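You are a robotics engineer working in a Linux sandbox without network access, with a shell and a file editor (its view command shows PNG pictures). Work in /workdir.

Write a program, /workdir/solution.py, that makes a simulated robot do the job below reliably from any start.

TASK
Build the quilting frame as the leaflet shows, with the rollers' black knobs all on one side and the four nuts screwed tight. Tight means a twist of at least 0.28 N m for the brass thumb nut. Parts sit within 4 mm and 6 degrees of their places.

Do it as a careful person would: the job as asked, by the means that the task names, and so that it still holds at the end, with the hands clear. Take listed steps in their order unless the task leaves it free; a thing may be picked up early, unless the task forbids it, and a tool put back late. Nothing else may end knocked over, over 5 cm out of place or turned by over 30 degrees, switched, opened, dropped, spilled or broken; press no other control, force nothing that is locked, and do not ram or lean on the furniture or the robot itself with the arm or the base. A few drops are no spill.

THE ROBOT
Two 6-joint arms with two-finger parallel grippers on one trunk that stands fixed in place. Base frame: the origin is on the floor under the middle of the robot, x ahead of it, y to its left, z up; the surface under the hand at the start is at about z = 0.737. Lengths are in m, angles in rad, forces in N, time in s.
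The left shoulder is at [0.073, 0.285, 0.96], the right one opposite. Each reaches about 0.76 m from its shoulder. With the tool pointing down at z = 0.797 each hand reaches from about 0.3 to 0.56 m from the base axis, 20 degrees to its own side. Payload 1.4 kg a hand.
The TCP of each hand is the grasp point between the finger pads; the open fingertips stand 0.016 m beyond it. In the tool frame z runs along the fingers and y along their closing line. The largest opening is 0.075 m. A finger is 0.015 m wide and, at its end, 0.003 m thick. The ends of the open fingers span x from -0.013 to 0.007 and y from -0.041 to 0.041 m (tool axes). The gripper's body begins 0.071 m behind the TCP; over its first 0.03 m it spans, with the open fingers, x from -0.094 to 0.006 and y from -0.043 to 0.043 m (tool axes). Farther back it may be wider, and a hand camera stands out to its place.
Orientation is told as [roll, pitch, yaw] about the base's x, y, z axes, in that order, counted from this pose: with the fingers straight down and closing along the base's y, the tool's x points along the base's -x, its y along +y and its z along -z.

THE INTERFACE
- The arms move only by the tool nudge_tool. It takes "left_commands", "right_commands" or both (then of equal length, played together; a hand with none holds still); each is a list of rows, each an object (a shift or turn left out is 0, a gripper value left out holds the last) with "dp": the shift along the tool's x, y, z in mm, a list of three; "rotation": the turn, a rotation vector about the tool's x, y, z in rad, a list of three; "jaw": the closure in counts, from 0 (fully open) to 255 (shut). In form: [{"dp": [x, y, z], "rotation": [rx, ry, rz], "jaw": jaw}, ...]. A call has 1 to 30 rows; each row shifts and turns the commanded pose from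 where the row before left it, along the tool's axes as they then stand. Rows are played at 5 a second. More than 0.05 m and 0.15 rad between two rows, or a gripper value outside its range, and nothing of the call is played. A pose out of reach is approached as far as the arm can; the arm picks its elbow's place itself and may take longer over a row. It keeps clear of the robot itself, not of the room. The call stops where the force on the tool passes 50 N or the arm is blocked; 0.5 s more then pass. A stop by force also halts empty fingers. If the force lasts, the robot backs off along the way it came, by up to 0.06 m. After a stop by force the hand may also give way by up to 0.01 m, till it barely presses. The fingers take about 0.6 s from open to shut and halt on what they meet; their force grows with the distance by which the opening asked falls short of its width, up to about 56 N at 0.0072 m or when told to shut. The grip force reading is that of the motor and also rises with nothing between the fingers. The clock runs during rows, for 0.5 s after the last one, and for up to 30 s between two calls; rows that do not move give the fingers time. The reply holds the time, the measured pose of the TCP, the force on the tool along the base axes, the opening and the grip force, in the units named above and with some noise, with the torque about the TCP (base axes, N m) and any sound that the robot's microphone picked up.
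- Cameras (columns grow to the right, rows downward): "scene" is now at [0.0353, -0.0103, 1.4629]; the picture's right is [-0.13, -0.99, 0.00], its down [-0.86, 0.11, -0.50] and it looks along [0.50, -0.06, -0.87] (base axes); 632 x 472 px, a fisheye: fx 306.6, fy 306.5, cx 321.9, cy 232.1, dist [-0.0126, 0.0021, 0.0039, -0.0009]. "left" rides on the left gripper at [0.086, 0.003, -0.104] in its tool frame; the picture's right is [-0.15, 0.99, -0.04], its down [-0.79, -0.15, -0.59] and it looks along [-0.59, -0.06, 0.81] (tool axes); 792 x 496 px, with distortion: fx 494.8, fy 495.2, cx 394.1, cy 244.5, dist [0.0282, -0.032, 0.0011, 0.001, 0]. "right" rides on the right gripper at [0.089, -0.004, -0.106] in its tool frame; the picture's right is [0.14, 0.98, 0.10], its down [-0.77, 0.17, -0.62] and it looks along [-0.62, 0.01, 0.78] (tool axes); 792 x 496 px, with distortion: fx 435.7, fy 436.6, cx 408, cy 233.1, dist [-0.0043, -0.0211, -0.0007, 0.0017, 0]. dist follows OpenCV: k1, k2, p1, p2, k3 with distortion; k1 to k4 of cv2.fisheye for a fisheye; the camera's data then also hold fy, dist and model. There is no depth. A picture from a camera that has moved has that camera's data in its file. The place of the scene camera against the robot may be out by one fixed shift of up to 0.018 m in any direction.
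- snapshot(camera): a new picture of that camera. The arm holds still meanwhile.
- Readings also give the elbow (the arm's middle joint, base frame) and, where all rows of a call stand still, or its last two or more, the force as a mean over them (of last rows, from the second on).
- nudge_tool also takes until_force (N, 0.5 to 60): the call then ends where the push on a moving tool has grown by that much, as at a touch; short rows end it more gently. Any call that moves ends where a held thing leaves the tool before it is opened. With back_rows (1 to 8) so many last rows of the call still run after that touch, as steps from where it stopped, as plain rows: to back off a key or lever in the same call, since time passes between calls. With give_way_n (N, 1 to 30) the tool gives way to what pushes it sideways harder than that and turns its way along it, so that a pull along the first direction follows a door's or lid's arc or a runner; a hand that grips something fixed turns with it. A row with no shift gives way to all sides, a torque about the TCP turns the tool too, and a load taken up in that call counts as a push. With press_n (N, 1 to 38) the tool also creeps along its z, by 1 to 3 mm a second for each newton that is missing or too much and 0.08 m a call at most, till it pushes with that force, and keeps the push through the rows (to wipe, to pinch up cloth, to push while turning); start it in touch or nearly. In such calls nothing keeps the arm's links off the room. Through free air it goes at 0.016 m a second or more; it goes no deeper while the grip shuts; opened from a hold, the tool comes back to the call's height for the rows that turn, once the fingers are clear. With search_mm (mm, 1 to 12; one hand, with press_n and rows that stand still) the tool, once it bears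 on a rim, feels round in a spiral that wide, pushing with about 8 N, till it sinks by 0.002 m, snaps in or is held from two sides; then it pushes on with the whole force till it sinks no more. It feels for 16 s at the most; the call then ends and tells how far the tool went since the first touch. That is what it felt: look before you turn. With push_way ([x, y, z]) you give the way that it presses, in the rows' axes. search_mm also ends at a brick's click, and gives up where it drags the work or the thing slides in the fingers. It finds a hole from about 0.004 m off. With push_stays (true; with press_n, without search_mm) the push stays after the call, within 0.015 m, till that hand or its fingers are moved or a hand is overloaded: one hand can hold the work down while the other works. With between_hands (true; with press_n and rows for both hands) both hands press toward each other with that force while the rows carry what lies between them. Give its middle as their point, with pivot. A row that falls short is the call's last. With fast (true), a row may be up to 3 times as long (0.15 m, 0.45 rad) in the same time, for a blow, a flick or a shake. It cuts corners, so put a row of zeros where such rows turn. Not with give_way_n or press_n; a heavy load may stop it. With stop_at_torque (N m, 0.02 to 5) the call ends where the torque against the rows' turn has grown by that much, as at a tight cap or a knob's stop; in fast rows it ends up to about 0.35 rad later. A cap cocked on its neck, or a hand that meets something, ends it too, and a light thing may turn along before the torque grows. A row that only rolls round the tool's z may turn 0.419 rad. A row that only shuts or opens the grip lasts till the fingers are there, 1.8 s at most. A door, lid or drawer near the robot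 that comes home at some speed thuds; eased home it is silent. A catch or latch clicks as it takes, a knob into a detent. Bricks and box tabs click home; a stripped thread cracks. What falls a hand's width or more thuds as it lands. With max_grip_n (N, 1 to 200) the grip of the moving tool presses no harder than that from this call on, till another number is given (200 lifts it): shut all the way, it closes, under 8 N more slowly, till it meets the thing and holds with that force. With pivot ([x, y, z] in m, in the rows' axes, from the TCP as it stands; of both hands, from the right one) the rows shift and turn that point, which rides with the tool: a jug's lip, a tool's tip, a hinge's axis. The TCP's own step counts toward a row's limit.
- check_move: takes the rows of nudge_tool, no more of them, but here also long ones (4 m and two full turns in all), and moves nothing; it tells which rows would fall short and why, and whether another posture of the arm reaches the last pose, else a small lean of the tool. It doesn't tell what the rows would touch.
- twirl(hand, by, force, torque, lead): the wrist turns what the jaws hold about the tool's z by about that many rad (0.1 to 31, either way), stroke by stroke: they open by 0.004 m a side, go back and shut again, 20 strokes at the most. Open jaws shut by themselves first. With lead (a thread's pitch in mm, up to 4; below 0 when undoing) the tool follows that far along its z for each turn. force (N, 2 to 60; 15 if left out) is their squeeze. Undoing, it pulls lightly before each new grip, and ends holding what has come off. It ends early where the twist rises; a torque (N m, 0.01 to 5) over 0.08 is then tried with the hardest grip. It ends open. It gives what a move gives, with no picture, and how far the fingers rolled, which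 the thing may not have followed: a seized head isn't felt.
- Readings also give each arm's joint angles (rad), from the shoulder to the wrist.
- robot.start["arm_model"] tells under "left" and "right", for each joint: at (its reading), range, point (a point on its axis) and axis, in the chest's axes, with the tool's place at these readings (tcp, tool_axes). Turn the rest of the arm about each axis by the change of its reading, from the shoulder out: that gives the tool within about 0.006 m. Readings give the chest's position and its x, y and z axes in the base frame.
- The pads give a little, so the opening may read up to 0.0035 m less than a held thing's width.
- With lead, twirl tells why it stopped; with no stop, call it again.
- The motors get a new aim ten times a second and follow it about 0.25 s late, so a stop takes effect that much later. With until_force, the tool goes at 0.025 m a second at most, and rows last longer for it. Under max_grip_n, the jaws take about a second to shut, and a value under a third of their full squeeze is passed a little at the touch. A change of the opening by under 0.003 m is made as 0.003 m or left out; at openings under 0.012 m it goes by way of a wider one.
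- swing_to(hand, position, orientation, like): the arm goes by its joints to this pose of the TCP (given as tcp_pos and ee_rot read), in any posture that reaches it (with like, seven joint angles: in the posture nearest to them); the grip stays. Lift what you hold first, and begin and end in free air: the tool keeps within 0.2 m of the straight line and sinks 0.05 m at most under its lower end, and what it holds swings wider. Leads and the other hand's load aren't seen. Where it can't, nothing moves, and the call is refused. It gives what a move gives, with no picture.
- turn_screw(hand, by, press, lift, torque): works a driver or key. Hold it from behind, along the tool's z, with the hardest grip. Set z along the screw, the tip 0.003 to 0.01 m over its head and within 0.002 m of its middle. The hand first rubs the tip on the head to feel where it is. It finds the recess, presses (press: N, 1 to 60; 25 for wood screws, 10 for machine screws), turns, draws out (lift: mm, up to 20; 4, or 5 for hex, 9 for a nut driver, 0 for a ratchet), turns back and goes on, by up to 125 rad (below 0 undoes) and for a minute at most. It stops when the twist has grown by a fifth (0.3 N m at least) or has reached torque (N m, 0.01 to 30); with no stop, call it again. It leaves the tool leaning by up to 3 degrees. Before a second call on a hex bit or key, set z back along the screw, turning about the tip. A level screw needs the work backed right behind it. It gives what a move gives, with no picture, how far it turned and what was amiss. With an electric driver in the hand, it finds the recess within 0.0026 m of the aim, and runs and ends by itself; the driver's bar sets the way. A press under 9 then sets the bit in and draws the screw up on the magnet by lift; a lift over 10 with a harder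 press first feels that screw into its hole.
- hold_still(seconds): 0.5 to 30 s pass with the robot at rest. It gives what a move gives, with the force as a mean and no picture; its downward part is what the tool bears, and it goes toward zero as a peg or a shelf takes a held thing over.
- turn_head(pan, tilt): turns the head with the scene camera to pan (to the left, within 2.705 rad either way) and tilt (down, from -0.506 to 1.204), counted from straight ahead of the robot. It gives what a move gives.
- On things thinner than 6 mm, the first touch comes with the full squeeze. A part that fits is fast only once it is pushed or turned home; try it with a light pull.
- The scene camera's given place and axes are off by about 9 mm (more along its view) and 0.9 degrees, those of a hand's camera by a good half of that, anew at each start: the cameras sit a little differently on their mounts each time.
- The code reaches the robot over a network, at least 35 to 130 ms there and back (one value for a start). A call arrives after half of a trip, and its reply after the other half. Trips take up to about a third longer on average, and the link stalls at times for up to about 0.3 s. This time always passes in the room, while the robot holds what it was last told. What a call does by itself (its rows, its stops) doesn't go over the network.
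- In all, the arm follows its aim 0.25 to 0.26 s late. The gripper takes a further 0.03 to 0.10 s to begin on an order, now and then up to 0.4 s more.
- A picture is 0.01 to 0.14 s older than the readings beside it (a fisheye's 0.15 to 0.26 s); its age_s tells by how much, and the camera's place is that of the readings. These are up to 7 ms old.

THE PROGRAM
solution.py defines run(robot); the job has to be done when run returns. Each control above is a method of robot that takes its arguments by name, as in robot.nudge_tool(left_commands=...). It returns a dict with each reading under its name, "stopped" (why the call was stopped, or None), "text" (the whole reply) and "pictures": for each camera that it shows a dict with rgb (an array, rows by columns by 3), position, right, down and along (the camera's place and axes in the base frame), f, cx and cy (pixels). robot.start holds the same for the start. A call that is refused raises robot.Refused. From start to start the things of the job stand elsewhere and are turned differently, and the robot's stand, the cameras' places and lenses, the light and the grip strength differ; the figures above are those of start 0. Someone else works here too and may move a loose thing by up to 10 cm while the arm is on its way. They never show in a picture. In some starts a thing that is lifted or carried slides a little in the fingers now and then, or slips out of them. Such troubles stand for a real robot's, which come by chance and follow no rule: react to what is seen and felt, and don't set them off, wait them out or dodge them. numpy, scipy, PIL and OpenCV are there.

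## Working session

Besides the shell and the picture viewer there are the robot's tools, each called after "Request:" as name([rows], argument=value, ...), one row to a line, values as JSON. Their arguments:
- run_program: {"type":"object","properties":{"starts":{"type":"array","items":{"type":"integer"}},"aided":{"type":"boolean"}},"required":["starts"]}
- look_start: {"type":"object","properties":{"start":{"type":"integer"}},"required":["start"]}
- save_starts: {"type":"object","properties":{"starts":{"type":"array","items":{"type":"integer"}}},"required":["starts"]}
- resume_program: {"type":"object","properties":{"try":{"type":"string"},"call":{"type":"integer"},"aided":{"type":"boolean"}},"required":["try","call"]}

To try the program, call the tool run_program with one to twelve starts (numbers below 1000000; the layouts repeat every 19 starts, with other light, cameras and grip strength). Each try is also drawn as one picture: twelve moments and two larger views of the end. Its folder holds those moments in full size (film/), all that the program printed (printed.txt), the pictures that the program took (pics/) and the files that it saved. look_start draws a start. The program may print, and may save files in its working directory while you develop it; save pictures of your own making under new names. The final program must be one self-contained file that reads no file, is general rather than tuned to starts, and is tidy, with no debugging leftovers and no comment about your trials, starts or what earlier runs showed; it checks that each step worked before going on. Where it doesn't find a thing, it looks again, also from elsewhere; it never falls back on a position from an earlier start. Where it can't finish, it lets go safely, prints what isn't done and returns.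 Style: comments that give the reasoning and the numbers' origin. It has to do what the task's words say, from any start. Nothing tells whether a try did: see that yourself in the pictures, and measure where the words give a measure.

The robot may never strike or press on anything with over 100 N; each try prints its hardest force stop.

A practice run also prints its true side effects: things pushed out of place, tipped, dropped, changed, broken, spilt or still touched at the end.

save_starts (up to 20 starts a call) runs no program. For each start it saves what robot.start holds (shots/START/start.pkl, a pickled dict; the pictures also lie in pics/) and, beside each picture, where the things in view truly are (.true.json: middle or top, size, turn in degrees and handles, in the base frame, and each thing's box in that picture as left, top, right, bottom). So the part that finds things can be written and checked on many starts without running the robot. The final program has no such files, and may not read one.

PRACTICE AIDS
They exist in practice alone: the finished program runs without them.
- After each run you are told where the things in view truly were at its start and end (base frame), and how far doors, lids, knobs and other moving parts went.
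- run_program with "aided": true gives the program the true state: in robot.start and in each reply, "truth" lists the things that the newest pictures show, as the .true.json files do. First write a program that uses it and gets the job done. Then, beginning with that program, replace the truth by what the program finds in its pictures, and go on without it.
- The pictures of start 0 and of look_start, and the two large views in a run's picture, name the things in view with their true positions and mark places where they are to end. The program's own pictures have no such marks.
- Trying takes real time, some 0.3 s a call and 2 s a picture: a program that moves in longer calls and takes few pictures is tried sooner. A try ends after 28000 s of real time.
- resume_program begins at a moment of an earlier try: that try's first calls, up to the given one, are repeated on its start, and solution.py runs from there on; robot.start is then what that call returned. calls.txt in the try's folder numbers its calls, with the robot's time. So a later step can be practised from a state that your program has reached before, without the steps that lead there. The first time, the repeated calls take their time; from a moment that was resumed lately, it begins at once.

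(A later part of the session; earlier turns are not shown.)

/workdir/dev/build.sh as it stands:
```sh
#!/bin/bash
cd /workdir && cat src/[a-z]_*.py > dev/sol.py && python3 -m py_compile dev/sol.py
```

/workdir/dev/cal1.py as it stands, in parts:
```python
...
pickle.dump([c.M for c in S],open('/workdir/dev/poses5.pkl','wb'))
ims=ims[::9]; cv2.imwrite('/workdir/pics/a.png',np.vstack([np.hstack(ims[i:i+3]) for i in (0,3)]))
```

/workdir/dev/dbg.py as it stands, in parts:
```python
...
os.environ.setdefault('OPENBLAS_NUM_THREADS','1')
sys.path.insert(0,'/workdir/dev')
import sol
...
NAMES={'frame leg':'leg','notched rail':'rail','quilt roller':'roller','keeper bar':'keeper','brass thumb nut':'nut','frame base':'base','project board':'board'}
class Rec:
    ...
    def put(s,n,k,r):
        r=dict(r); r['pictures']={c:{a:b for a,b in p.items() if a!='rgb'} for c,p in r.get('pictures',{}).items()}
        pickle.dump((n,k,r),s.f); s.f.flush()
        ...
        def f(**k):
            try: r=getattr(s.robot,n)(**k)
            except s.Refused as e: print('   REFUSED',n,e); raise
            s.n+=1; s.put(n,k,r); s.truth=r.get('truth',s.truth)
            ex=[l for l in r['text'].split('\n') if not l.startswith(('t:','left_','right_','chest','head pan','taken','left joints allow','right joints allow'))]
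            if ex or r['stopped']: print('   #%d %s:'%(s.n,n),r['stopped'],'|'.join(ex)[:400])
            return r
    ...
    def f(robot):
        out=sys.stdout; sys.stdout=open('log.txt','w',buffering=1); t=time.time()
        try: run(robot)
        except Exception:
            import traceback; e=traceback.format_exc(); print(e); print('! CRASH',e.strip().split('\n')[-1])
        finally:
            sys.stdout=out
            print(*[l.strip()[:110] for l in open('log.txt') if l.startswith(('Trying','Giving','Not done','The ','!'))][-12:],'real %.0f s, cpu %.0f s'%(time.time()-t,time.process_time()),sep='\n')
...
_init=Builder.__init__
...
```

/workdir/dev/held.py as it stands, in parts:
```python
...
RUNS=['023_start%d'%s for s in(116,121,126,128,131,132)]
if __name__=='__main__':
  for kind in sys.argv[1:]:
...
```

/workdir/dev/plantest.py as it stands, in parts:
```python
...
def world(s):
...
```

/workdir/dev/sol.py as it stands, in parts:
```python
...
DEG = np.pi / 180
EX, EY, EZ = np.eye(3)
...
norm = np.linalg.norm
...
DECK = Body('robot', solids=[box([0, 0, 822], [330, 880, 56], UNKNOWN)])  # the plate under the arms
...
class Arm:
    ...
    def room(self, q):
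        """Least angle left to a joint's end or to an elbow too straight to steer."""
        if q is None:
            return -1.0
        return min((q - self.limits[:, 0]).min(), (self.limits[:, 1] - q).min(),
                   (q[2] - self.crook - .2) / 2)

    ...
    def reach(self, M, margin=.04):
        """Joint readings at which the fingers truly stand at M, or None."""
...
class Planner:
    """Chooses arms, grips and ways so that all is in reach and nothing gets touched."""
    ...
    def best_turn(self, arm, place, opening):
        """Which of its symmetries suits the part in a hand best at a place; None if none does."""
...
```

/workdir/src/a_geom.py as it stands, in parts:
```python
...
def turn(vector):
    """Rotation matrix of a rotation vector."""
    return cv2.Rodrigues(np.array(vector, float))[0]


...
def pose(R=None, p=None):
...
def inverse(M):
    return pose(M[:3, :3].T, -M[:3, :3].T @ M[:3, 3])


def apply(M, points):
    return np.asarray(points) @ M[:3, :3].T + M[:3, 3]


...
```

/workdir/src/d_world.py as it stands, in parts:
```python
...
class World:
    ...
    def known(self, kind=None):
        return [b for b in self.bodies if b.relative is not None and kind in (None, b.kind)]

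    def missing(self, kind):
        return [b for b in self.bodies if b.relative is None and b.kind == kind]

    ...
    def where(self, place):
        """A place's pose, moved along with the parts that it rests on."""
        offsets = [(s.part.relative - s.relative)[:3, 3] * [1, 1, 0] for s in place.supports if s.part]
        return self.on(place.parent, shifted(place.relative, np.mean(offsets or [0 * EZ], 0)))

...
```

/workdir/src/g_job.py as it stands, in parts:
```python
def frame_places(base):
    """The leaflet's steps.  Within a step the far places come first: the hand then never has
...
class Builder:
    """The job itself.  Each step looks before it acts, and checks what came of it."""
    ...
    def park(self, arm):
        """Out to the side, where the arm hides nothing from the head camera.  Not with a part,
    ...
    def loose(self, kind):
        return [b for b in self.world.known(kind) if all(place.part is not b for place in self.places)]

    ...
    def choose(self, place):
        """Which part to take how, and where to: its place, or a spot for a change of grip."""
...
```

```bash
cd /workdir && dev/build.sh && cat > dev/dry.py <<'E'
"""planning only: parts are teleported"""
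import sys; sys.path.insert(0,'/workdir/dev')
from dbg import *
import dbg, plantest
def make(s,sign=1):
    w,T,st=plantest.world(s); b=Builder.__new__(Builder); dbg._init(b,w.link.robot); b.world=w; b.planner=Planner(w); b.places=frame_places(w.base)
    for k in ('rail','keeper'):
        for p,t in zip(w.known(k),[t for t in T if NAMES[t['name']]==k]):
            if t['tilt']>45: w.put(p,w.board,p.pose@pose(turn(sign*np.pi/2*EX)),np.zeros(6))
    plantest.park(w); b.search=b.park=lambda *a:None
    return b,w,T
def dry(b,kinds=None):
    w=b.world; out=''
    for pl in b.places:
        for i in range(5):
            if kinds and pl.kind not in kinds or not b.loose(pl.kind):
                part=min(b.loose(pl.kind) or w.missing(pl.kind),key=lambda p:norm((p.pose-w.where(pl))[:3,3])); w.put(part,w.base,w.where(pl),np.zeros(6)); pl.part=part; break
            t0=time.time()
            try: arm,g,tg,part=b.choose(pl)
            except Trouble: out+=' %s:NONE(%.0fs)'%(pl.kind[:3],time.time()-t0); part=b.loose(pl.kind)[0]; w.put(part,w.base,w.where(pl),np.zeros(6)); pl.part=part; break
            M=part.pose@getattr(g,'approach',g.relative); w.put(part,arm,arm.pose@inverse(g.relative),np.zeros(6)); arm.held=part; S=b.planner.best_turn(arm,tg,g.opening); arm.held=None
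            out+=' %s%s:%s/t%d/w%d/r%d'%(pl.kind[:3],'' if tg is pl else '>' if tg.landing is tg else '>>',arm.name[0],np.arccos(-M[2,2])/DEG+.5,g.width*1000,100*arm.room(arm.reach(M)))+('(%.0fs)'%(time.time()-t0))*(time.time()-t0>5)
            w.put(part,tg.parent,w.where(tg.landing)@S,np.zeros(6))
            if tg is pl: pl.part=part; break
        else: out+=' LOOP'; pl.part=part
    return out
if __name__=='__main__':
    for s in sys.argv[2:]:
        b,w,T=make(abs(int(s)),-1 if s[0]=='-' else 1); print(s,dry(b,sys.argv[1].split(',') if sys.argv[1]!='all' else None),flush=True)
E
python3 - <<'E'
import sys; sys.path.insert(0,'/workdir/dev')
from dry import *
ims=[]
for s in (0,1,4,5,6,8,9,10,11,13,15,16):
    b,w,T=make(s); im=np.full((300,480,3),255,np.uint8); f=lambda P:np.int32(np.c_[240-P[:,1]*400,340-P[:,0]*400]*16)
    for body in [DECK]+w.known():
        for so in body.solids:
            col=dict(rail=(0,140,255),keeper=(0,0,160),nut=(0,180,180)).get(body.kind,(120,120,120))
            cv2.polylines(im,[cv2.convexHull(f(apply(body.pose,so.corners*body.scale)))],True,col,1,cv2.LINE_AA,4)
    for a in w.arms:
        for r in(.005,.53,.67): cv2.circle(im,tuple(f(a.foot[None])[0]),int(r*400*16),(255,200,150),1,cv2.LINE_AA,4)
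    cv2.putText(im,str(s),(5,20),0,.7,0,2); ims.append(im)
    if s in(1,4,10,15): print(s,[(t['centre'],t['yaw'],t['tilt'],round(min(norm(t['centre'][:2]-a.foot) for a in w.arms),3)) for t in T if 'rail' in t['name']])
cv2.imwrite('pics/a.png',np.vstack([np.hstack(ims[i:i+3]) for i in range(0,12,3)]))
a=w.arms[1]; print(a.foot*1000,np.array(a.shoulder)*1000,np.array(a.lengths)*1000,a.wrist*1000,a.limits.T/DEG)
E
```

```text
1 [([0.477, 0.266, 0.752], 170.0, 0, np.float64(0.418)), ([0.722, -0.29, 0.742], 90.0, 0, np.float64(0.662))]
4 [([0.527, 0.178, 0.764], -165.0, 0, np.float64(0.483)), ([0.708, -0.039, 0.755], -84.0, 0, np.float64(0.699))]
10 [([0.533, 0.332, 0.755], 180.0, 0, np.float64(0.474)), ([0.718, -0.185, 0.746], 97.0, 0, np.float64(0.668))]
15 [([0.469, 0.352, 0.757], -2.0, 0, np.float64(0.412)), ([0.433, -0.079, 0.757], 8.0, 0, np.float64(0.434))]
[  60.  -300.1] [ 20.  959.9] [264.  252.2  74.1] [ -44.    -0.  -166.3] [[-148.  -88.    2.  -88.    2. -118.]
 [ 173.  118.  175.   88.  178.  118.]]
```

View /workdir/pics/a.png

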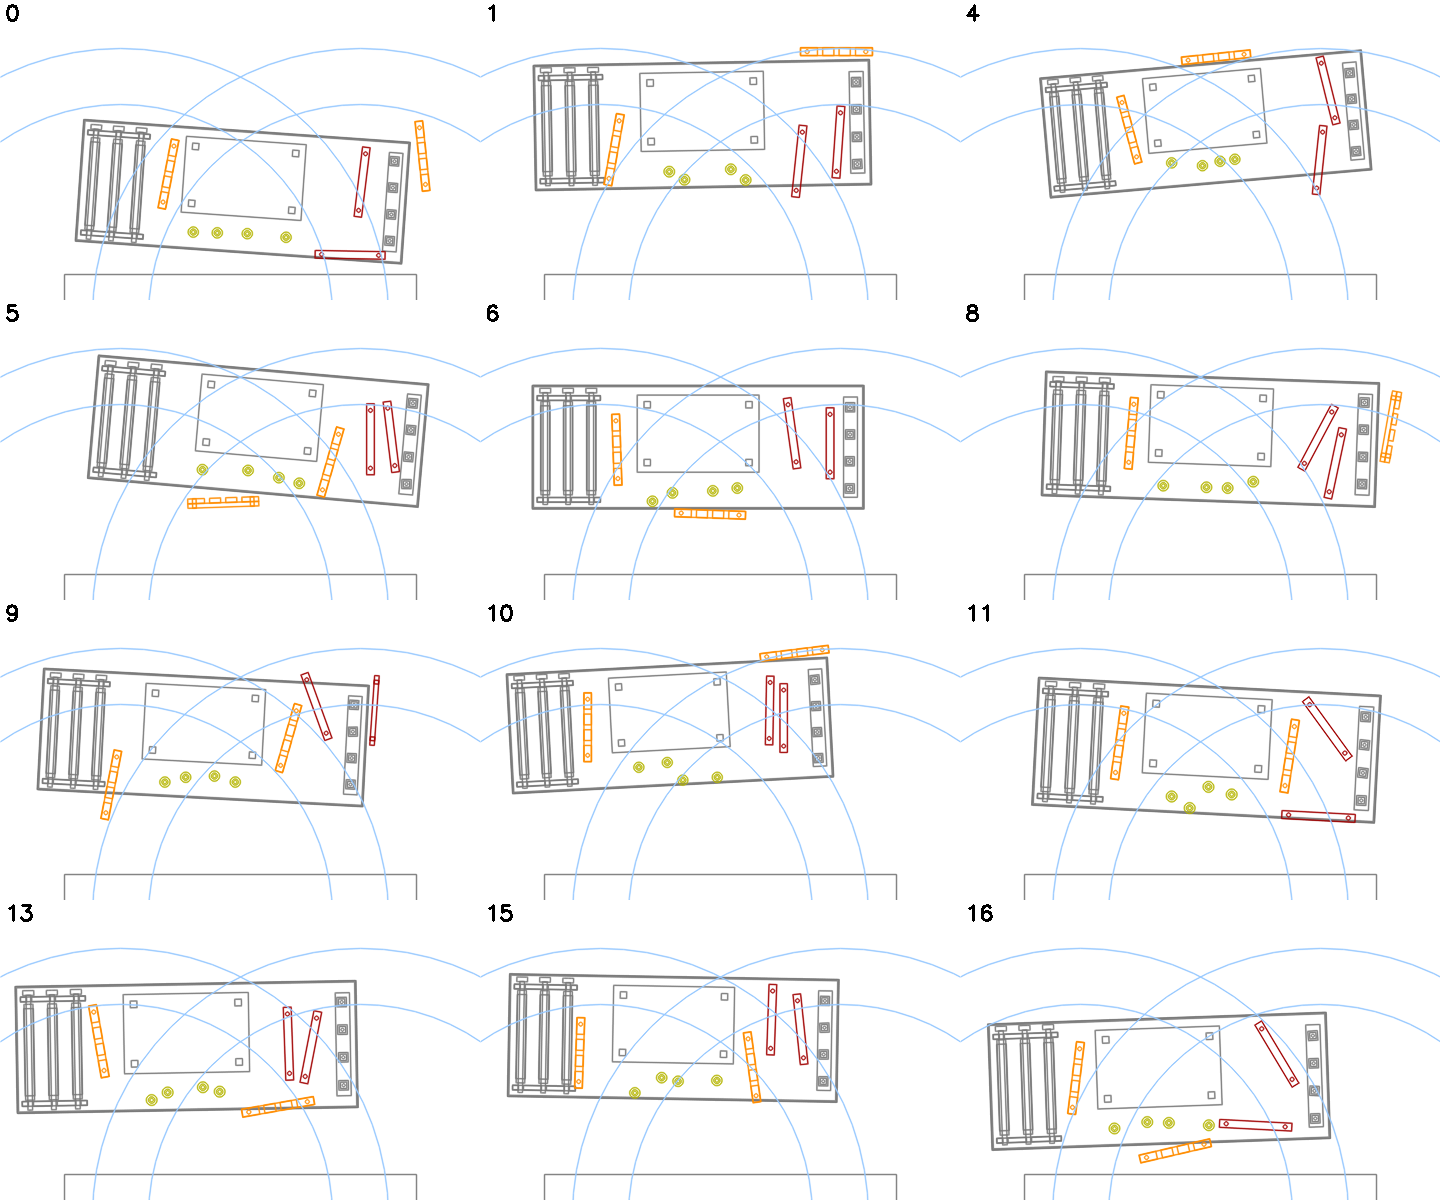

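```bash
cd /workdir && wc -l src/*.py && cat src/a_geom.py src/b_pic.py
```

```text
   300 src/a_geom.py
   169 src/b_pic.py
   313 src/c_arm.py
   316 src/d_world.py
   207 src/e_find.py
   364 src/f_plan.py
   566 src/g_job.py
  2235 total
"""Builds the table frame for mini quilts: legs, rails, rollers, keeper bars, thumb nuts.

The arms' readings are centimetres and degrees off, while the parts fit with about a millimetre
of play.  So every picture is matched against a model of the kit, and one Kalman filter keeps
the parts' poses together with the errors of the arms and cameras.  The last millimetre of each
fit is found by touch, and each step is checked in a picture before the next begins.
"""
import contextlib
import itertools

import cv2
import numpy as np
from scipy.ndimage import gaussian_filter1d
from scipy.spatial import ConvexHull
from scipy.spatial.transform import Rotation

# ------------------------------------------------------------------------------------------
# Poses
# ------------------------------------------------------------------------------------------
MM = 0.001
DEG = np.pi / 180
EX, EY, EZ = np.eye(3)
DOWN = np.diag([-1.0, 1.0, -1.0])  # the tool's axes at roll = pitch = yaw = 0
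norm = np.linalg.norm


def unit(v):
    return np.asarray(v, float) / (norm(v) + 1e-12)


def turn(vector):
    """Rotation matrix of a rotation vector."""
    return cv2.Rodrigues(np.array(vector, float))[0]


def turn_of(R):
    """Rotation vector of a rotation matrix."""
    return Rotation.from_matrix(R[:3, :3]).as_rotvec()


def pose(R=None, p=None):
    M = np.eye(4)
    if R is not None:
        M[:3, :3] = R
    if p is not None:
        M[:3, 3] = p
    return M


def inverse(M):
    return pose(M[:3, :3].T, -M[:3, :3].T @ M[:3, 3])


def apply(M, points):
    return np.asarray(points) @ M[:3, :3].T + M[:3, 3]


def shifted(M, d):
    return pose(M[:3, :3], M[:3, 3] + d)


def turned(M, vector, about):
    """M turned about a point, both given in M's parent frame."""
    R = turn(vector)
    return pose(R, about - R @ about) @ M


def nudged(M, twist):
    """M shifted by twist[:3] and turned by twist[3:] about its own origin."""
    return pose(turn(twist[3:]) @ M[:3, :3], M[:3, 3] + twist[:3])


def difference(A, B):
    """The twist that nudges B into A."""
    return np.r_[A[:3, 3] - B[:3, 3], turn_of(A[:3, :3] @ B[:3, :3].T)]


def flat(p, yaw=0.0):
    return pose(turn(EZ * yaw), p)


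def yaw_of(M):
    return np.arctan2(M[1, 0], M[0, 0])


def tool_pose(p, yaw=0.0, tilt=0.0, lean=0.0):
    """Tool pose: tilt swings the fingers away from the camera's side, lean along the jaws."""
    return pose(turn(EZ * yaw) @ turn(-EY * tilt) @ turn(EX * lean) @ DOWN, p)


def lever(r, R=np.eye(3)):
    """6 x 6 map from a twist in the axes R to the twist of a point r away, in base axes."""
    M = np.zeros((6, 6))
    M[:3, :3] = M[3:, 3:] = R
    M[:3, 3:] = np.array([[0, r[2], -r[1]], [-r[2], 0, r[0]], [r[1], -r[0], 0]]) @ R
    return M


# ------------------------------------------------------------------------------------------
# Shapes
# ------------------------------------------------------------------------------------------
MAT, TABLE, DARK, LIGHT, BRASS, STEEL, CLOTH, BLACK, HOLE, FINGER, UNKNOWN = range(11)
# Warmth log(R/B) and lightness log(G) of each material's upper face, counted from the blue
# mat.  Only their steps across an edge are used, which colour cast and exposure don't change.
TONES = np.array([[0, 0], [.55, .8], [.6, .1], [.67, .65], [1.15, .55], [.22, .8], [.34, .65],
                  [.27, -.35], [.72, -1.0], [.28, -.45], [0, 0]])
SIDE_SHADE = 0.6  # how much lower the lightness of an upright face is
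# log(R/G), log(G/B) and log(G), again counted from the mat: medians over many pictures.
COLOURS = {MAT: (0, 0, 0), DARK: (.38, .35, 0), LIGHT: (.31, .47, .5), BRASS: (.33, .8, .2),
           CLOTH: (.14, .23, .75), FINGER: (.15, .2, -.5)}

# The kit in mm, measured from pictures, at its largest size; the filter finds each kit's scale.
BASE_SIZE, BASE_X = (200, 316, 20), 35
SOCKET_X, SOCKET_Y, SOCKET = 75, 132, 16.8
LEG_SIDE, LEG_BODY, TENON, STUD = 24, 70, 16, 47.7
BAR_LENGTH, BAR_WIDTH, RAIL_HEIGHT, KEEPER_HEIGHT = 184, 20, 24, 12
NOTCH_PITCH, NOTCH_WIDTH, NOTCH_DEPTH = 42, 13.3, 12.4
ROLLER_BODY, ROLLER_DIAMETER, AXLE, KNOB = 242, 24.1, 11.8, 28
NUT_DIAMETER, NUT_HEIGHT, NUT_HEAD = 27, 14, 9.5
NUT_ENTRY, PITCH = 3, 1.25  # how far a nut slips over its stud before the M8 thread takes
BOARD_SIZE, ROUNDING = (320, 860, 10), .8
RACK_Y, RACK_PITCH, RACK_HEIGHT = -395.5, 70, 20
CRADLE_X, CRADLE_Y, CRADLE_PITCH, CRADLE_AXIS = -4.7, 335.5, 60, 18


class Solid:
    """A convex piece of a body, with sample points along its edges."""

    def __init__(self, corners, material, points, tangents, axis=None):
        planes = ConvexHull(corners).equations
        self.planes = planes[np.unique(planes.round(6), axis=0, return_index=True)[1]]
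        self.corners, self.material = corners, material
        self.points, self.tangents = points, tangents
        self.axis = axis  # of a cylinder
        self.middle = (corners.max(0) + corners.min(0)) / 2
        self.half = (corners.max(0) - corners.min(0)) / 2

    def insets(self, eye):
        """How far from the samples the edges show, as those of wooden blocks are rounded off."""
        if self.axis is not None or self.material not in (DARK, LIGHT):
            return 0 * self.points
        outward = np.sign(self.points - self.middle) * (abs(self.tangents) < .5)
        grazing = np.cross(self.tangents, self.points - eye) * outward
        grazing /= norm(grazing, axis=1, keepdims=True) + 1e-12
        outline = abs(grazing.sum(1, keepdims=True)) > 1
        return ROUNDING * MM * outward * (np.where(outline, abs(grazing), np.sqrt(.5)) - 1)


def fractions(length):
    """Where to sample an edge; short edges get denser samples, as they fix a part lengthwise."""
    n = int(np.clip(1.6 * np.sqrt(length / MM), 2, 40))
    return np.arange(1, n + 1)[:, None] / (n + 1)


def block(corners, material):
    """A solid with a box's eight corners (mm), listed like binary numbers."""
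    corners = np.array(corners, float) * MM
    points, tangents = [], []
    for i, bit in itertools.product(range(8), (1, 2, 4)):
        if not i & bit:
            along = corners[i + bit] - corners[i]
            points.append(corners[i] + fractions(norm(along)) * along)
            tangents.append(np.tile(unit(along), (len(points[-1]), 1)))
    return Solid(corners, material, np.vstack(points), np.vstack(tangents))


def box(middle, size, material):
    signs = np.array(list(itertools.product((-.5, .5), repeat=3)))
    return block(np.add(middle, signs * size), material)


def rod(middle, axis, length, diameter, material):
    E, angles = np.eye(3), np.arange(20) * np.pi / 10
    radial = np.outer(np.cos(angles), E[axis - 2]) + np.outer(np.sin(angles), E[axis - 1])
    rims = np.vstack([middle + radial * diameter / 2 + E[axis] * length * k for k in (-.5, .5)])
    tangents = np.tile(np.cross(E[axis], radial), (2, 1))
    return Solid(rims * MM, material, rims * MM, tangents, axis)


def teeth(length, pitch, gap):
    """Middle and length of the four teeth that three notches leave of a bar."""
    ends = [-length / 2, *(k * pitch + s * gap for k in (-1, 0, 1) for s in (-.5, .5)), length / 2]
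    return [((a + b) / 2, b - a) for a, b in zip(ends[::2], ends[1::2])]


def bores(height):
    """Holes are drawn as dark plugs that stand a hair proud."""
    return [rod([x, 0, 0], 2, height + .02, 9.6, HOLE) for x in (-SOCKET_X, SOCKET_X)]


def kit_shapes():
    """Origins: board and base on their top, a leg at its shoulder, the others in the middle."""
    length, width, thick = BOARD_SIZE
    board = [box([0, 0, -thick / 2 - .1], [length, width, thick - .2], UNKNOWN),
             box([0, 0, -.5], [length - 6, width - 6, 1], MAT),
             box([0, 0, -.6], [length, width, 1], TABLE),
             box([0, RACK_Y, RACK_HEIGHT / 2], [260, 36, RACK_HEIGHT], LIGHT)]
    for x in (CRADLE_X - SOCKET_Y, CRADLE_X + SOCKET_Y):
        board.append(box([x, CRADLE_Y, 6], [12, 164, 12], LIGHT))
        board += [box([x, CRADLE_Y + y, 18], [12, size, 12], LIGHT)
                  for y, size in teeth(164, CRADLE_PITCH, 13)]
    base = [box([0, 0, -BASE_SIZE[2] / 2], BASE_SIZE, DARK)]
    base += [box([i * SOCKET_X, j * SOCKET_Y, -1], [SOCKET, SOCKET, 2.02], HOLE)
             for i in (-1, 1) for j in (-1, 1)]
    leg = [box([0, 0, LEG_BODY / 2], [LEG_SIDE, LEG_SIDE, LEG_BODY], LIGHT),
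           box([0, 0, -TENON / 2], [TENON] * 3, LIGHT),
           rod([0, 0, LEG_BODY + STUD / 2], 2, STUD, 7.2, STEEL)]
    rail = [box([0, 0, -NOTCH_DEPTH / 2], [BAR_LENGTH, BAR_WIDTH, RAIL_HEIGHT - NOTCH_DEPTH], LIGHT)]
    rail += [box([x, 0, (RAIL_HEIGHT - NOTCH_DEPTH) / 2], [size, BAR_WIDTH, NOTCH_DEPTH], LIGHT)
             for x, size in teeth(BAR_LENGTH, NOTCH_PITCH, NOTCH_WIDTH)]
    keeper = [box([0, 0, 0], [BAR_LENGTH, BAR_WIDTH, KEEPER_HEIGHT], DARK)]
    roller = [rod([0, 0, 0], 0, 220, ROLLER_DIAMETER, CLOTH), rod([0, 0, 0], 0, ROLLER_BODY, 22.5, LIGHT),
              rod([-1, 0, 0], 0, 290, AXLE, LIGHT), rod([149.5, 0, 0], 0, 12, KNOB, BLACK)]
    nut = [rod([0, 0, (NUT_HEIGHT - NUT_HEAD) / 2], 2, NUT_HEAD, NUT_DIAMETER, BRASS),
           rod([0, 0, -NUT_HEAD / 2], 2, NUT_HEIGHT - NUT_HEAD, 16, BRASS),
           rod([0, 0, 0], 2, NUT_HEIGHT + .02, 8.4, HOLE)]
    return dict(board=board, base=base, leg=leg, rail=rail + bores(RAIL_HEIGHT),
                keeper=keeper + bores(KEEPER_HEIGHT), roller=roller, nut=nut)


SHAPES = kit_shapes()

# A finger's sections in the tool frame (mm), measured from its outline in the hand pictures:
# z, the heel's x, how far the heel lies behind the pad's plane, and the thickness.  The edge
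# toward the camera is straight, at FINGER_FRONT.
FINGER_SECTIONS = [(16, -3, 0, 2.6), (-10.6, -28.8, .7, 7.4), (-45, -61, 3, 22.5), (-54, -94, 3, 24.5)]
FINGER_FRONT, FINGER_TIP = 7, 16
PADS = np.array([2.5, 0, 12]) * MM  # the middle of the pads' ends


def finger_shapes(opening):
    solids, half = [], opening / MM / 2
    for side in (-1, 1):
        for i, pair in enumerate(zip(FINGER_SECTIONS, FINGER_SECTIONS[1:])):
            corners = [[x, side * (half + y), z] for z, heel, recess, thick in pair
                       for x, inner in ((heel, recess), (FINGER_FRONT, 0)) for y in (inner, thick)]
            solids.append(block(corners, FINGER if i < 2 else UNKNOWN))
    return solids + [box([-43, 0, -88], [102, 2 * half + 56, 50], UNKNOWN)]


class Body:
    """A rigid thing.  Its pose is kept relative to what carries it: board, base or hand."""

    def __init__(self, kind, slot=None, solids=None):
        self.kind, self.slot = kind, slot
        self.solids = SHAPES[kind] if solids is None else solids
        corners = np.vstack([s.corners for s in self.solids])
        self.bounds = (corners.max(0) + corners.min(0)) / 2, np.ptp(corners, axis=0) / 2
        self.parent, self.relative = None, None  # None while its place is unknown
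        self.pose, self.scale = np.eye(4), 1.0   # in the base frame; kept by World.refresh
        self.match, self.seen = 0.0, 0.0         # edges found in the last picture: share, number

    def samples(self, eye, finest):
        """Edge points, with cylinders' outlines, their tangents, insets and solids' numbers.
        Holes that span less than the angle finest are left out."""
        eye, pieces = apply(inverse(self.pose), eye) / self.scale, []
        for i, solid in enumerate(self.solids):
            if solid.material == HOLE and 2 * solid.half[0] < finest * norm(eye - solid.middle):
                continue
            pieces.append((solid.points, solid.tangents, solid.insets(eye), [i] * len(solid.points)))
            if solid.axis is not None:
                axis, radius = np.eye(3)[solid.axis], solid.half[solid.axis - 1]
                length = 2 * solid.half[solid.axis]
                toward = (eye - solid.middle) * (1 - axis)
                sine = min(radius / (norm(toward) + 1e-9), .99)
                across = np.cross(axis, unit(toward)) * np.sqrt(1 - sine ** 2)
                line = solid.middle + (fractions(length) - .5) * length * axis
                pieces += [(line + radius * (unit(toward) * sine + side * across), 0 * line + axis,
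                            0 * line, [i] * len(line)) for side in (-1, 1)]
        points, tangents, insets, owner = (np.concatenate(column) for column in zip(*pieces))
        R = self.pose[:3, :3]
        return apply(self.pose, points * self.scale), tangents @ R.T, insets @ R.T, owner


DECK = Body('robot', solids=[box([0, 0, 822], [330, 880, 56], UNKNOWN)])  # the plate under the arms


def cast(bodies, eye, rays):
    """First hit of each ray: depth, owner (100 * body + solid), material and normal."""
    n, rays = len(rays), np.asarray(rays)
    depth, owner = np.full(n, 9.0), np.full(n, -1)
    material, normal = np.full(n, TABLE), np.tile(EZ, (n, 1))
    for b, body in enumerate(bodies):
        start = apply(inverse(body.pose), eye) / body.scale
        ways = rays @ body.pose[:3, :3] / body.scale + 1e-12
        corners = np.vstack([s.corners for s in body.solids])
        t0, t1 = (corners.min(0) - start) / ways, (corners.max(0) - start) / ways
        near = np.flatnonzero(np.minimum(t0, t1).max(1) <= np.maximum(t0, t1).min(1))
        for i, solid in enumerate(body.solids if len(near) else ()):
            slope = ways[near] @ solid.planes[:, :3].T + 1e-15
            t = -(solid.planes[:, :3] @ start + solid.planes[:, 3]) / slope
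            entries = np.where(slope < 0, t, -9)
            entry = entries.max(1)
            hit = (entry <= np.where(slope > 0, t, 9).min(1)) & (entry > 0) & (entry < depth[near])
            k = near[hit]
            depth[k], owner[k], material[k] = entry[hit], 100 * b + i, solid.material
            normal[k] = solid.planes[entries[hit].argmax(1), :3] @ body.pose[:3, :3].T
    return depth, owner, material, normal


# ------------------------------------------------------------------------------------------
# Pictures
# ------------------------------------------------------------------------------------------
NEAR = .25
TONE_WEIGHT = np.array([1.0, 0.3])  # lightness counts less than warmth, as shadows change it


def tones_of(rgb):
    logs = np.log(rgb + 8)
    return np.stack([logs[..., 0] - logs[..., 2], logs[..., 1]], -1)


def lookup(image, pixels):
    return cv2.remap(image, pixels.astype(np.float32), None, cv2.INTER_LINEAR,
                     borderMode=cv2.BORDER_REPLICATE)


class Picture:
    def __init__(self, data, arm=None):
        axes = np.array([data['right'], data['down'], data['along']]).T
        self.read = pose(Rotation.from_matrix(axes).as_matrix(), data['position'])
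        self.pose, self.arm = self.read, arm
        self.focal = np.array([data['f'], data.get('fy', data['f'])])
        self.centre = np.array([data['cx'], data['cy']])
        self.fisheye = data.get('model') == 'fisheye'
        self.dist = np.array(data.get('dist', np.zeros(5)), float)
        self.rgb = np.asarray(data['rgb'], np.float32)
        self.tones = tones_of(self.rgb)
        self.size = np.array(self.rgb.shape[1::-1])
        self.blurs = {}

    def blurred(self, sigma):
        if sigma not in self.blurs:
            self.blurs[sigma] = cv2.GaussianBlur(self.tones, (0, 0), sigma)
        return self.blurs[sigma]

    def project(self, points):
        P = (np.asarray(points) - self.pose[:3, 3]) @ self.pose[:3, :3]
        z, k = np.maximum(P[..., 2], 1e-3), self.dist
        x, y = P[..., 0] / z, P[..., 1] / z
        if self.fisheye:
            r = np.hypot(x, y) + 1e-9
            t = np.arctan(r) ** 2
            gain = np.sqrt(t) * (1 + t * (k[0] + t * (k[1] + t * (k[2] + t * k[3])))) / r
            u, v = x * gain, y * gain
        else:
            t = np.minimum(x * x + y * y, 1.6)  # the polynomial folds back outside the picture
            gain = 1 + t * (k[0] + t * (k[1] + t * k[4]))
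            u = x * gain + 2 * k[2] * x * y + k[3] * (t + 2 * x * x)
            v = y * gain + 2 * k[3] * x * y + k[2] * (t + 2 * y * y)
        return np.stack([u, v], -1) * self.focal + self.centre

    def rays(self, pixels):
        """Directions through pixels, scaled to a depth of 1."""
        K = np.array([[self.focal[0], 0, self.centre[0]], [0, self.focal[1], self.centre[1]], EZ])
        undistort = cv2.fisheye.undistortPoints if self.fisheye else cv2.undistortPoints
        xy = undistort(np.array(pixels, float).reshape(-1, 1, 2), K, self.dist).reshape(-1, 2)
        return np.c_[xy, np.ones(len(xy))] @ self.pose[:3, :3].T

    def colours(self, pixels):
        """In the terms of COLOURS."""
        r, g, b = np.moveaxis(np.log(lookup(cv2.blur(self.rgb, (1, 1) if self.fisheye else (3, 3)), pixels) + 4), -1, 0)
        return np.stack([r - g, g - b, g], -1)

    def inside(self, pixels, margin=5):
        return ((pixels > margin) & (pixels < self.size - 1 - margin)).all(-1)


class Edges:
    """The edge points of some bodies that a picture should show, and the tone step at each."""

    def __init__(self, picture, bodies, wanted):
        eye = picture.pose[:3, 3]
        samples = [b.samples(eye, 5 / picture.focal[0]) for b in wanted]
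        points, tangents, insets, owner = (np.concatenate(column) for column in zip(*samples))
        owner += np.repeat([100 * bodies.index(b) for b in wanted], [len(s[0]) for s in samples])
        pixels = picture.project(points)
        along = picture.project(points + 1e-4 * tangents) - pixels
        depth = (points - eye) @ picture.pose[:3, 2]
        length = norm(along, axis=1) + 1e-12
        normals = np.c_[-along[:, 1], along[:, 0]] / length[:, None]
        k = np.flatnonzero((depth > .03) & picture.inside(pixels)
                           & (length * depth / picture.focal[0] > .25e-4))
        self.step, self.unlike = np.zeros((0, 2)), np.zeros(0, bool)
        if len(k):
            # Two rays on each side tell what meets there, and that no second edge is so near
            # that the two would blur into one.
            near, far = (.6, 1.8) if picture.fisheye else (1, 3.2)
            probes = np.vstack([pixels[k] + d * normals[k] for d in (-far, -near, near, far)])
            hit, who, material, normal = (a.reshape(4, len(k), *a.shape[1:])
                                          for a in cast(bodies, eye, picture.rays(probes)))
            same = material[:3] == material[1:]
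            alike = same & (((normal[:3] * normal[1:]).sum(2) > .6) | (material[:3] == FINGER))
            # Close by, a side that is seen nearly edge on does not spoil the outline beside it.
            alike |= same & ~same[1] & (depth[k] < NEAR)
            good = (((who[1:3] == owner[k]) & (abs(hit[1:3] - depth[k]) < .008)).any(0)
                    & (hit[1:3] > depth[k] - .008).all(0) & (material != UNKNOWN).all(0)
                    & alike[0] & ~alike[1] & alike[2])
            tone = TONES[material]
            tone[..., 1] += SIDE_SHADE * (normal[..., 2].clip(0) - 1) * (material < HOLE)
            self.step, self.unlike = (tone[3] - tone[0])[good], (material[0] != material[3])[good]
            k = k[good]
        self.points, self.normals = (points + insets)[k], normals[k]
        self.pixels = picture.project(self.points)
        self.body = owner[k] // 100
        # How surely each should show; a crease within one material is often lit alike on both sides.
        self.strength = np.clip((self.step ** 2) @ TONE_WEIGHT / .15, .15, np.where(self.unlike, 1, .3))
        self.slope = np.stack([(picture.project(self.points + 1e-5 * e) - self.pixels) / 1e-5
                               for e in np.eye(3)], -1)  # pixels per metre

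    def candidates(self, picture, reach):
        """The four likeliest picture edges along each normal: offsets (px) and weights."""
        s = np.arange(-reach - 3, reach + 3.01, .5)
        along = np.c_[self.normals[:, 1], -self.normals[:, 0]][:, None]
        line = self.pixels[:, None] + s[:, None] * self.normals[:, None]
        profile = sum(lookup(picture.rgb, line + d * along) for d in (-1.5, -.5, .5, 1.5)) / 4
        slope = 2 * norm(gaussian_filter1d(profile, 1.8, axis=1, order=1), axis=2)
        smooth = gaussian_filter1d(profile, 1.5, axis=1)
        before, here, after = slope[:, 4:-6], slope[:, 5:-5], slope[:, 6:-4]
        peak = (here > before) & (here >= after)
        offset = s[5:-5] + peak * .25 * (before - after) / np.minimum(before - 2 * here + after, -1e-6)
        contrast = np.clip((here / (smooth[:, 5:-5].mean(2) + 30) - .025) / .1, 0, 1)
        # Where two clearly different materials meet, the step must also go the right way,
        # unless glare has bleached one of them.
        tones = tones_of(smooth)
        size = (self.step ** 2) @ TONE_WEIGHT
        agree = ((tones[:, 10:] - tones[:, :-10]) * (self.step * TONE_WEIGHT)[:, None]).sum(2)
        agree = np.clip(1.8 * agree / np.maximum(size, 1e-3)[:, None], 0, 1)
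        trust = (np.clip(size / .25, 0, 1) * self.unlike * (smooth.max((1, 2)) < 240))[:, None]
        weight = peak * contrast * (1 - trust + trust * agree)
        best = np.argsort(-weight, axis=1)[:, :4]
        return np.take_along_axis(offset, best, 1), np.take_along_axis(weight, best, 1)

    def search(self, picture, motion, rng, signed, tries=500):
        """Cross-entropy search for the unit-normal state change that fits best, from coarse
        to fine; motion gives each point's pixel shift for each state.  Unless signed, any step
        counts, as the hand's shadow can turn the expected one round."""
        k = rng.permutation(len(motion))[:260]
        pixels, normals, step = self.pixels[k], self.normals[k], self.step[k]
        U, S, V = np.linalg.svd(motion[k].reshape(2 * len(k), -1), full_matrices=False)
        n = int(np.clip((S / np.sqrt(len(k)) > .5).sum(), 2, 8))
        shifts = (U[:, :n] * S[:n]).T
        want = step * TONE_WEIGHT / np.maximum((step ** 2) @ TONE_WEIGHT, .15)[:, None]
        mean, spread = np.zeros(n), 1.5 * np.eye(n)
        widest = min(S[0] / np.sqrt(len(k)), 4 if picture.fisheye else 10 if signed else 5)
        sizes = [s for s in (10, 7, 5, 3.5, 2.5, 1.8, 1.3) if s <= max(widest, 2.5)]
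        for size in sizes[:1] + sizes:
            trial = rng.multivariate_normal(mean, spread, tries)
            trial[0] = mean
            at = pixels + (trial @ shifts).reshape(tries, -1, 2)
            image = picture.blurred(.6 * size)
            found = lookup(image, at + size * normals) - lookup(image, at - size * normals)
            if signed:
                score = np.clip((found * want).sum(2), -.3, .8)
            else:
                score = np.minimum(abs(found) @ np.float32([3, 2]), .8)
            score = score.mean(1) - .002 * (trial ** 2).sum(1)
            best = trial[np.argsort(-score)[:24]]
            mean, spread = best.mean(0), .75 * np.cov(best.T) + .25 * spread
        return mean @ V[:n]


def nearest_edges(offsets, weights, expected, sigma):
    """Soft choice among candidates: the offset, and the belief that it is the edge at all."""
    p = weights * np.exp(-.5 * ((offsets - expected[:, None]) / np.reshape(sigma, (-1, 1))) ** 2)
    total = p.sum(1)
    return (p * offsets).sum(1) / (total + 1e-12), total / (total + .12)
```

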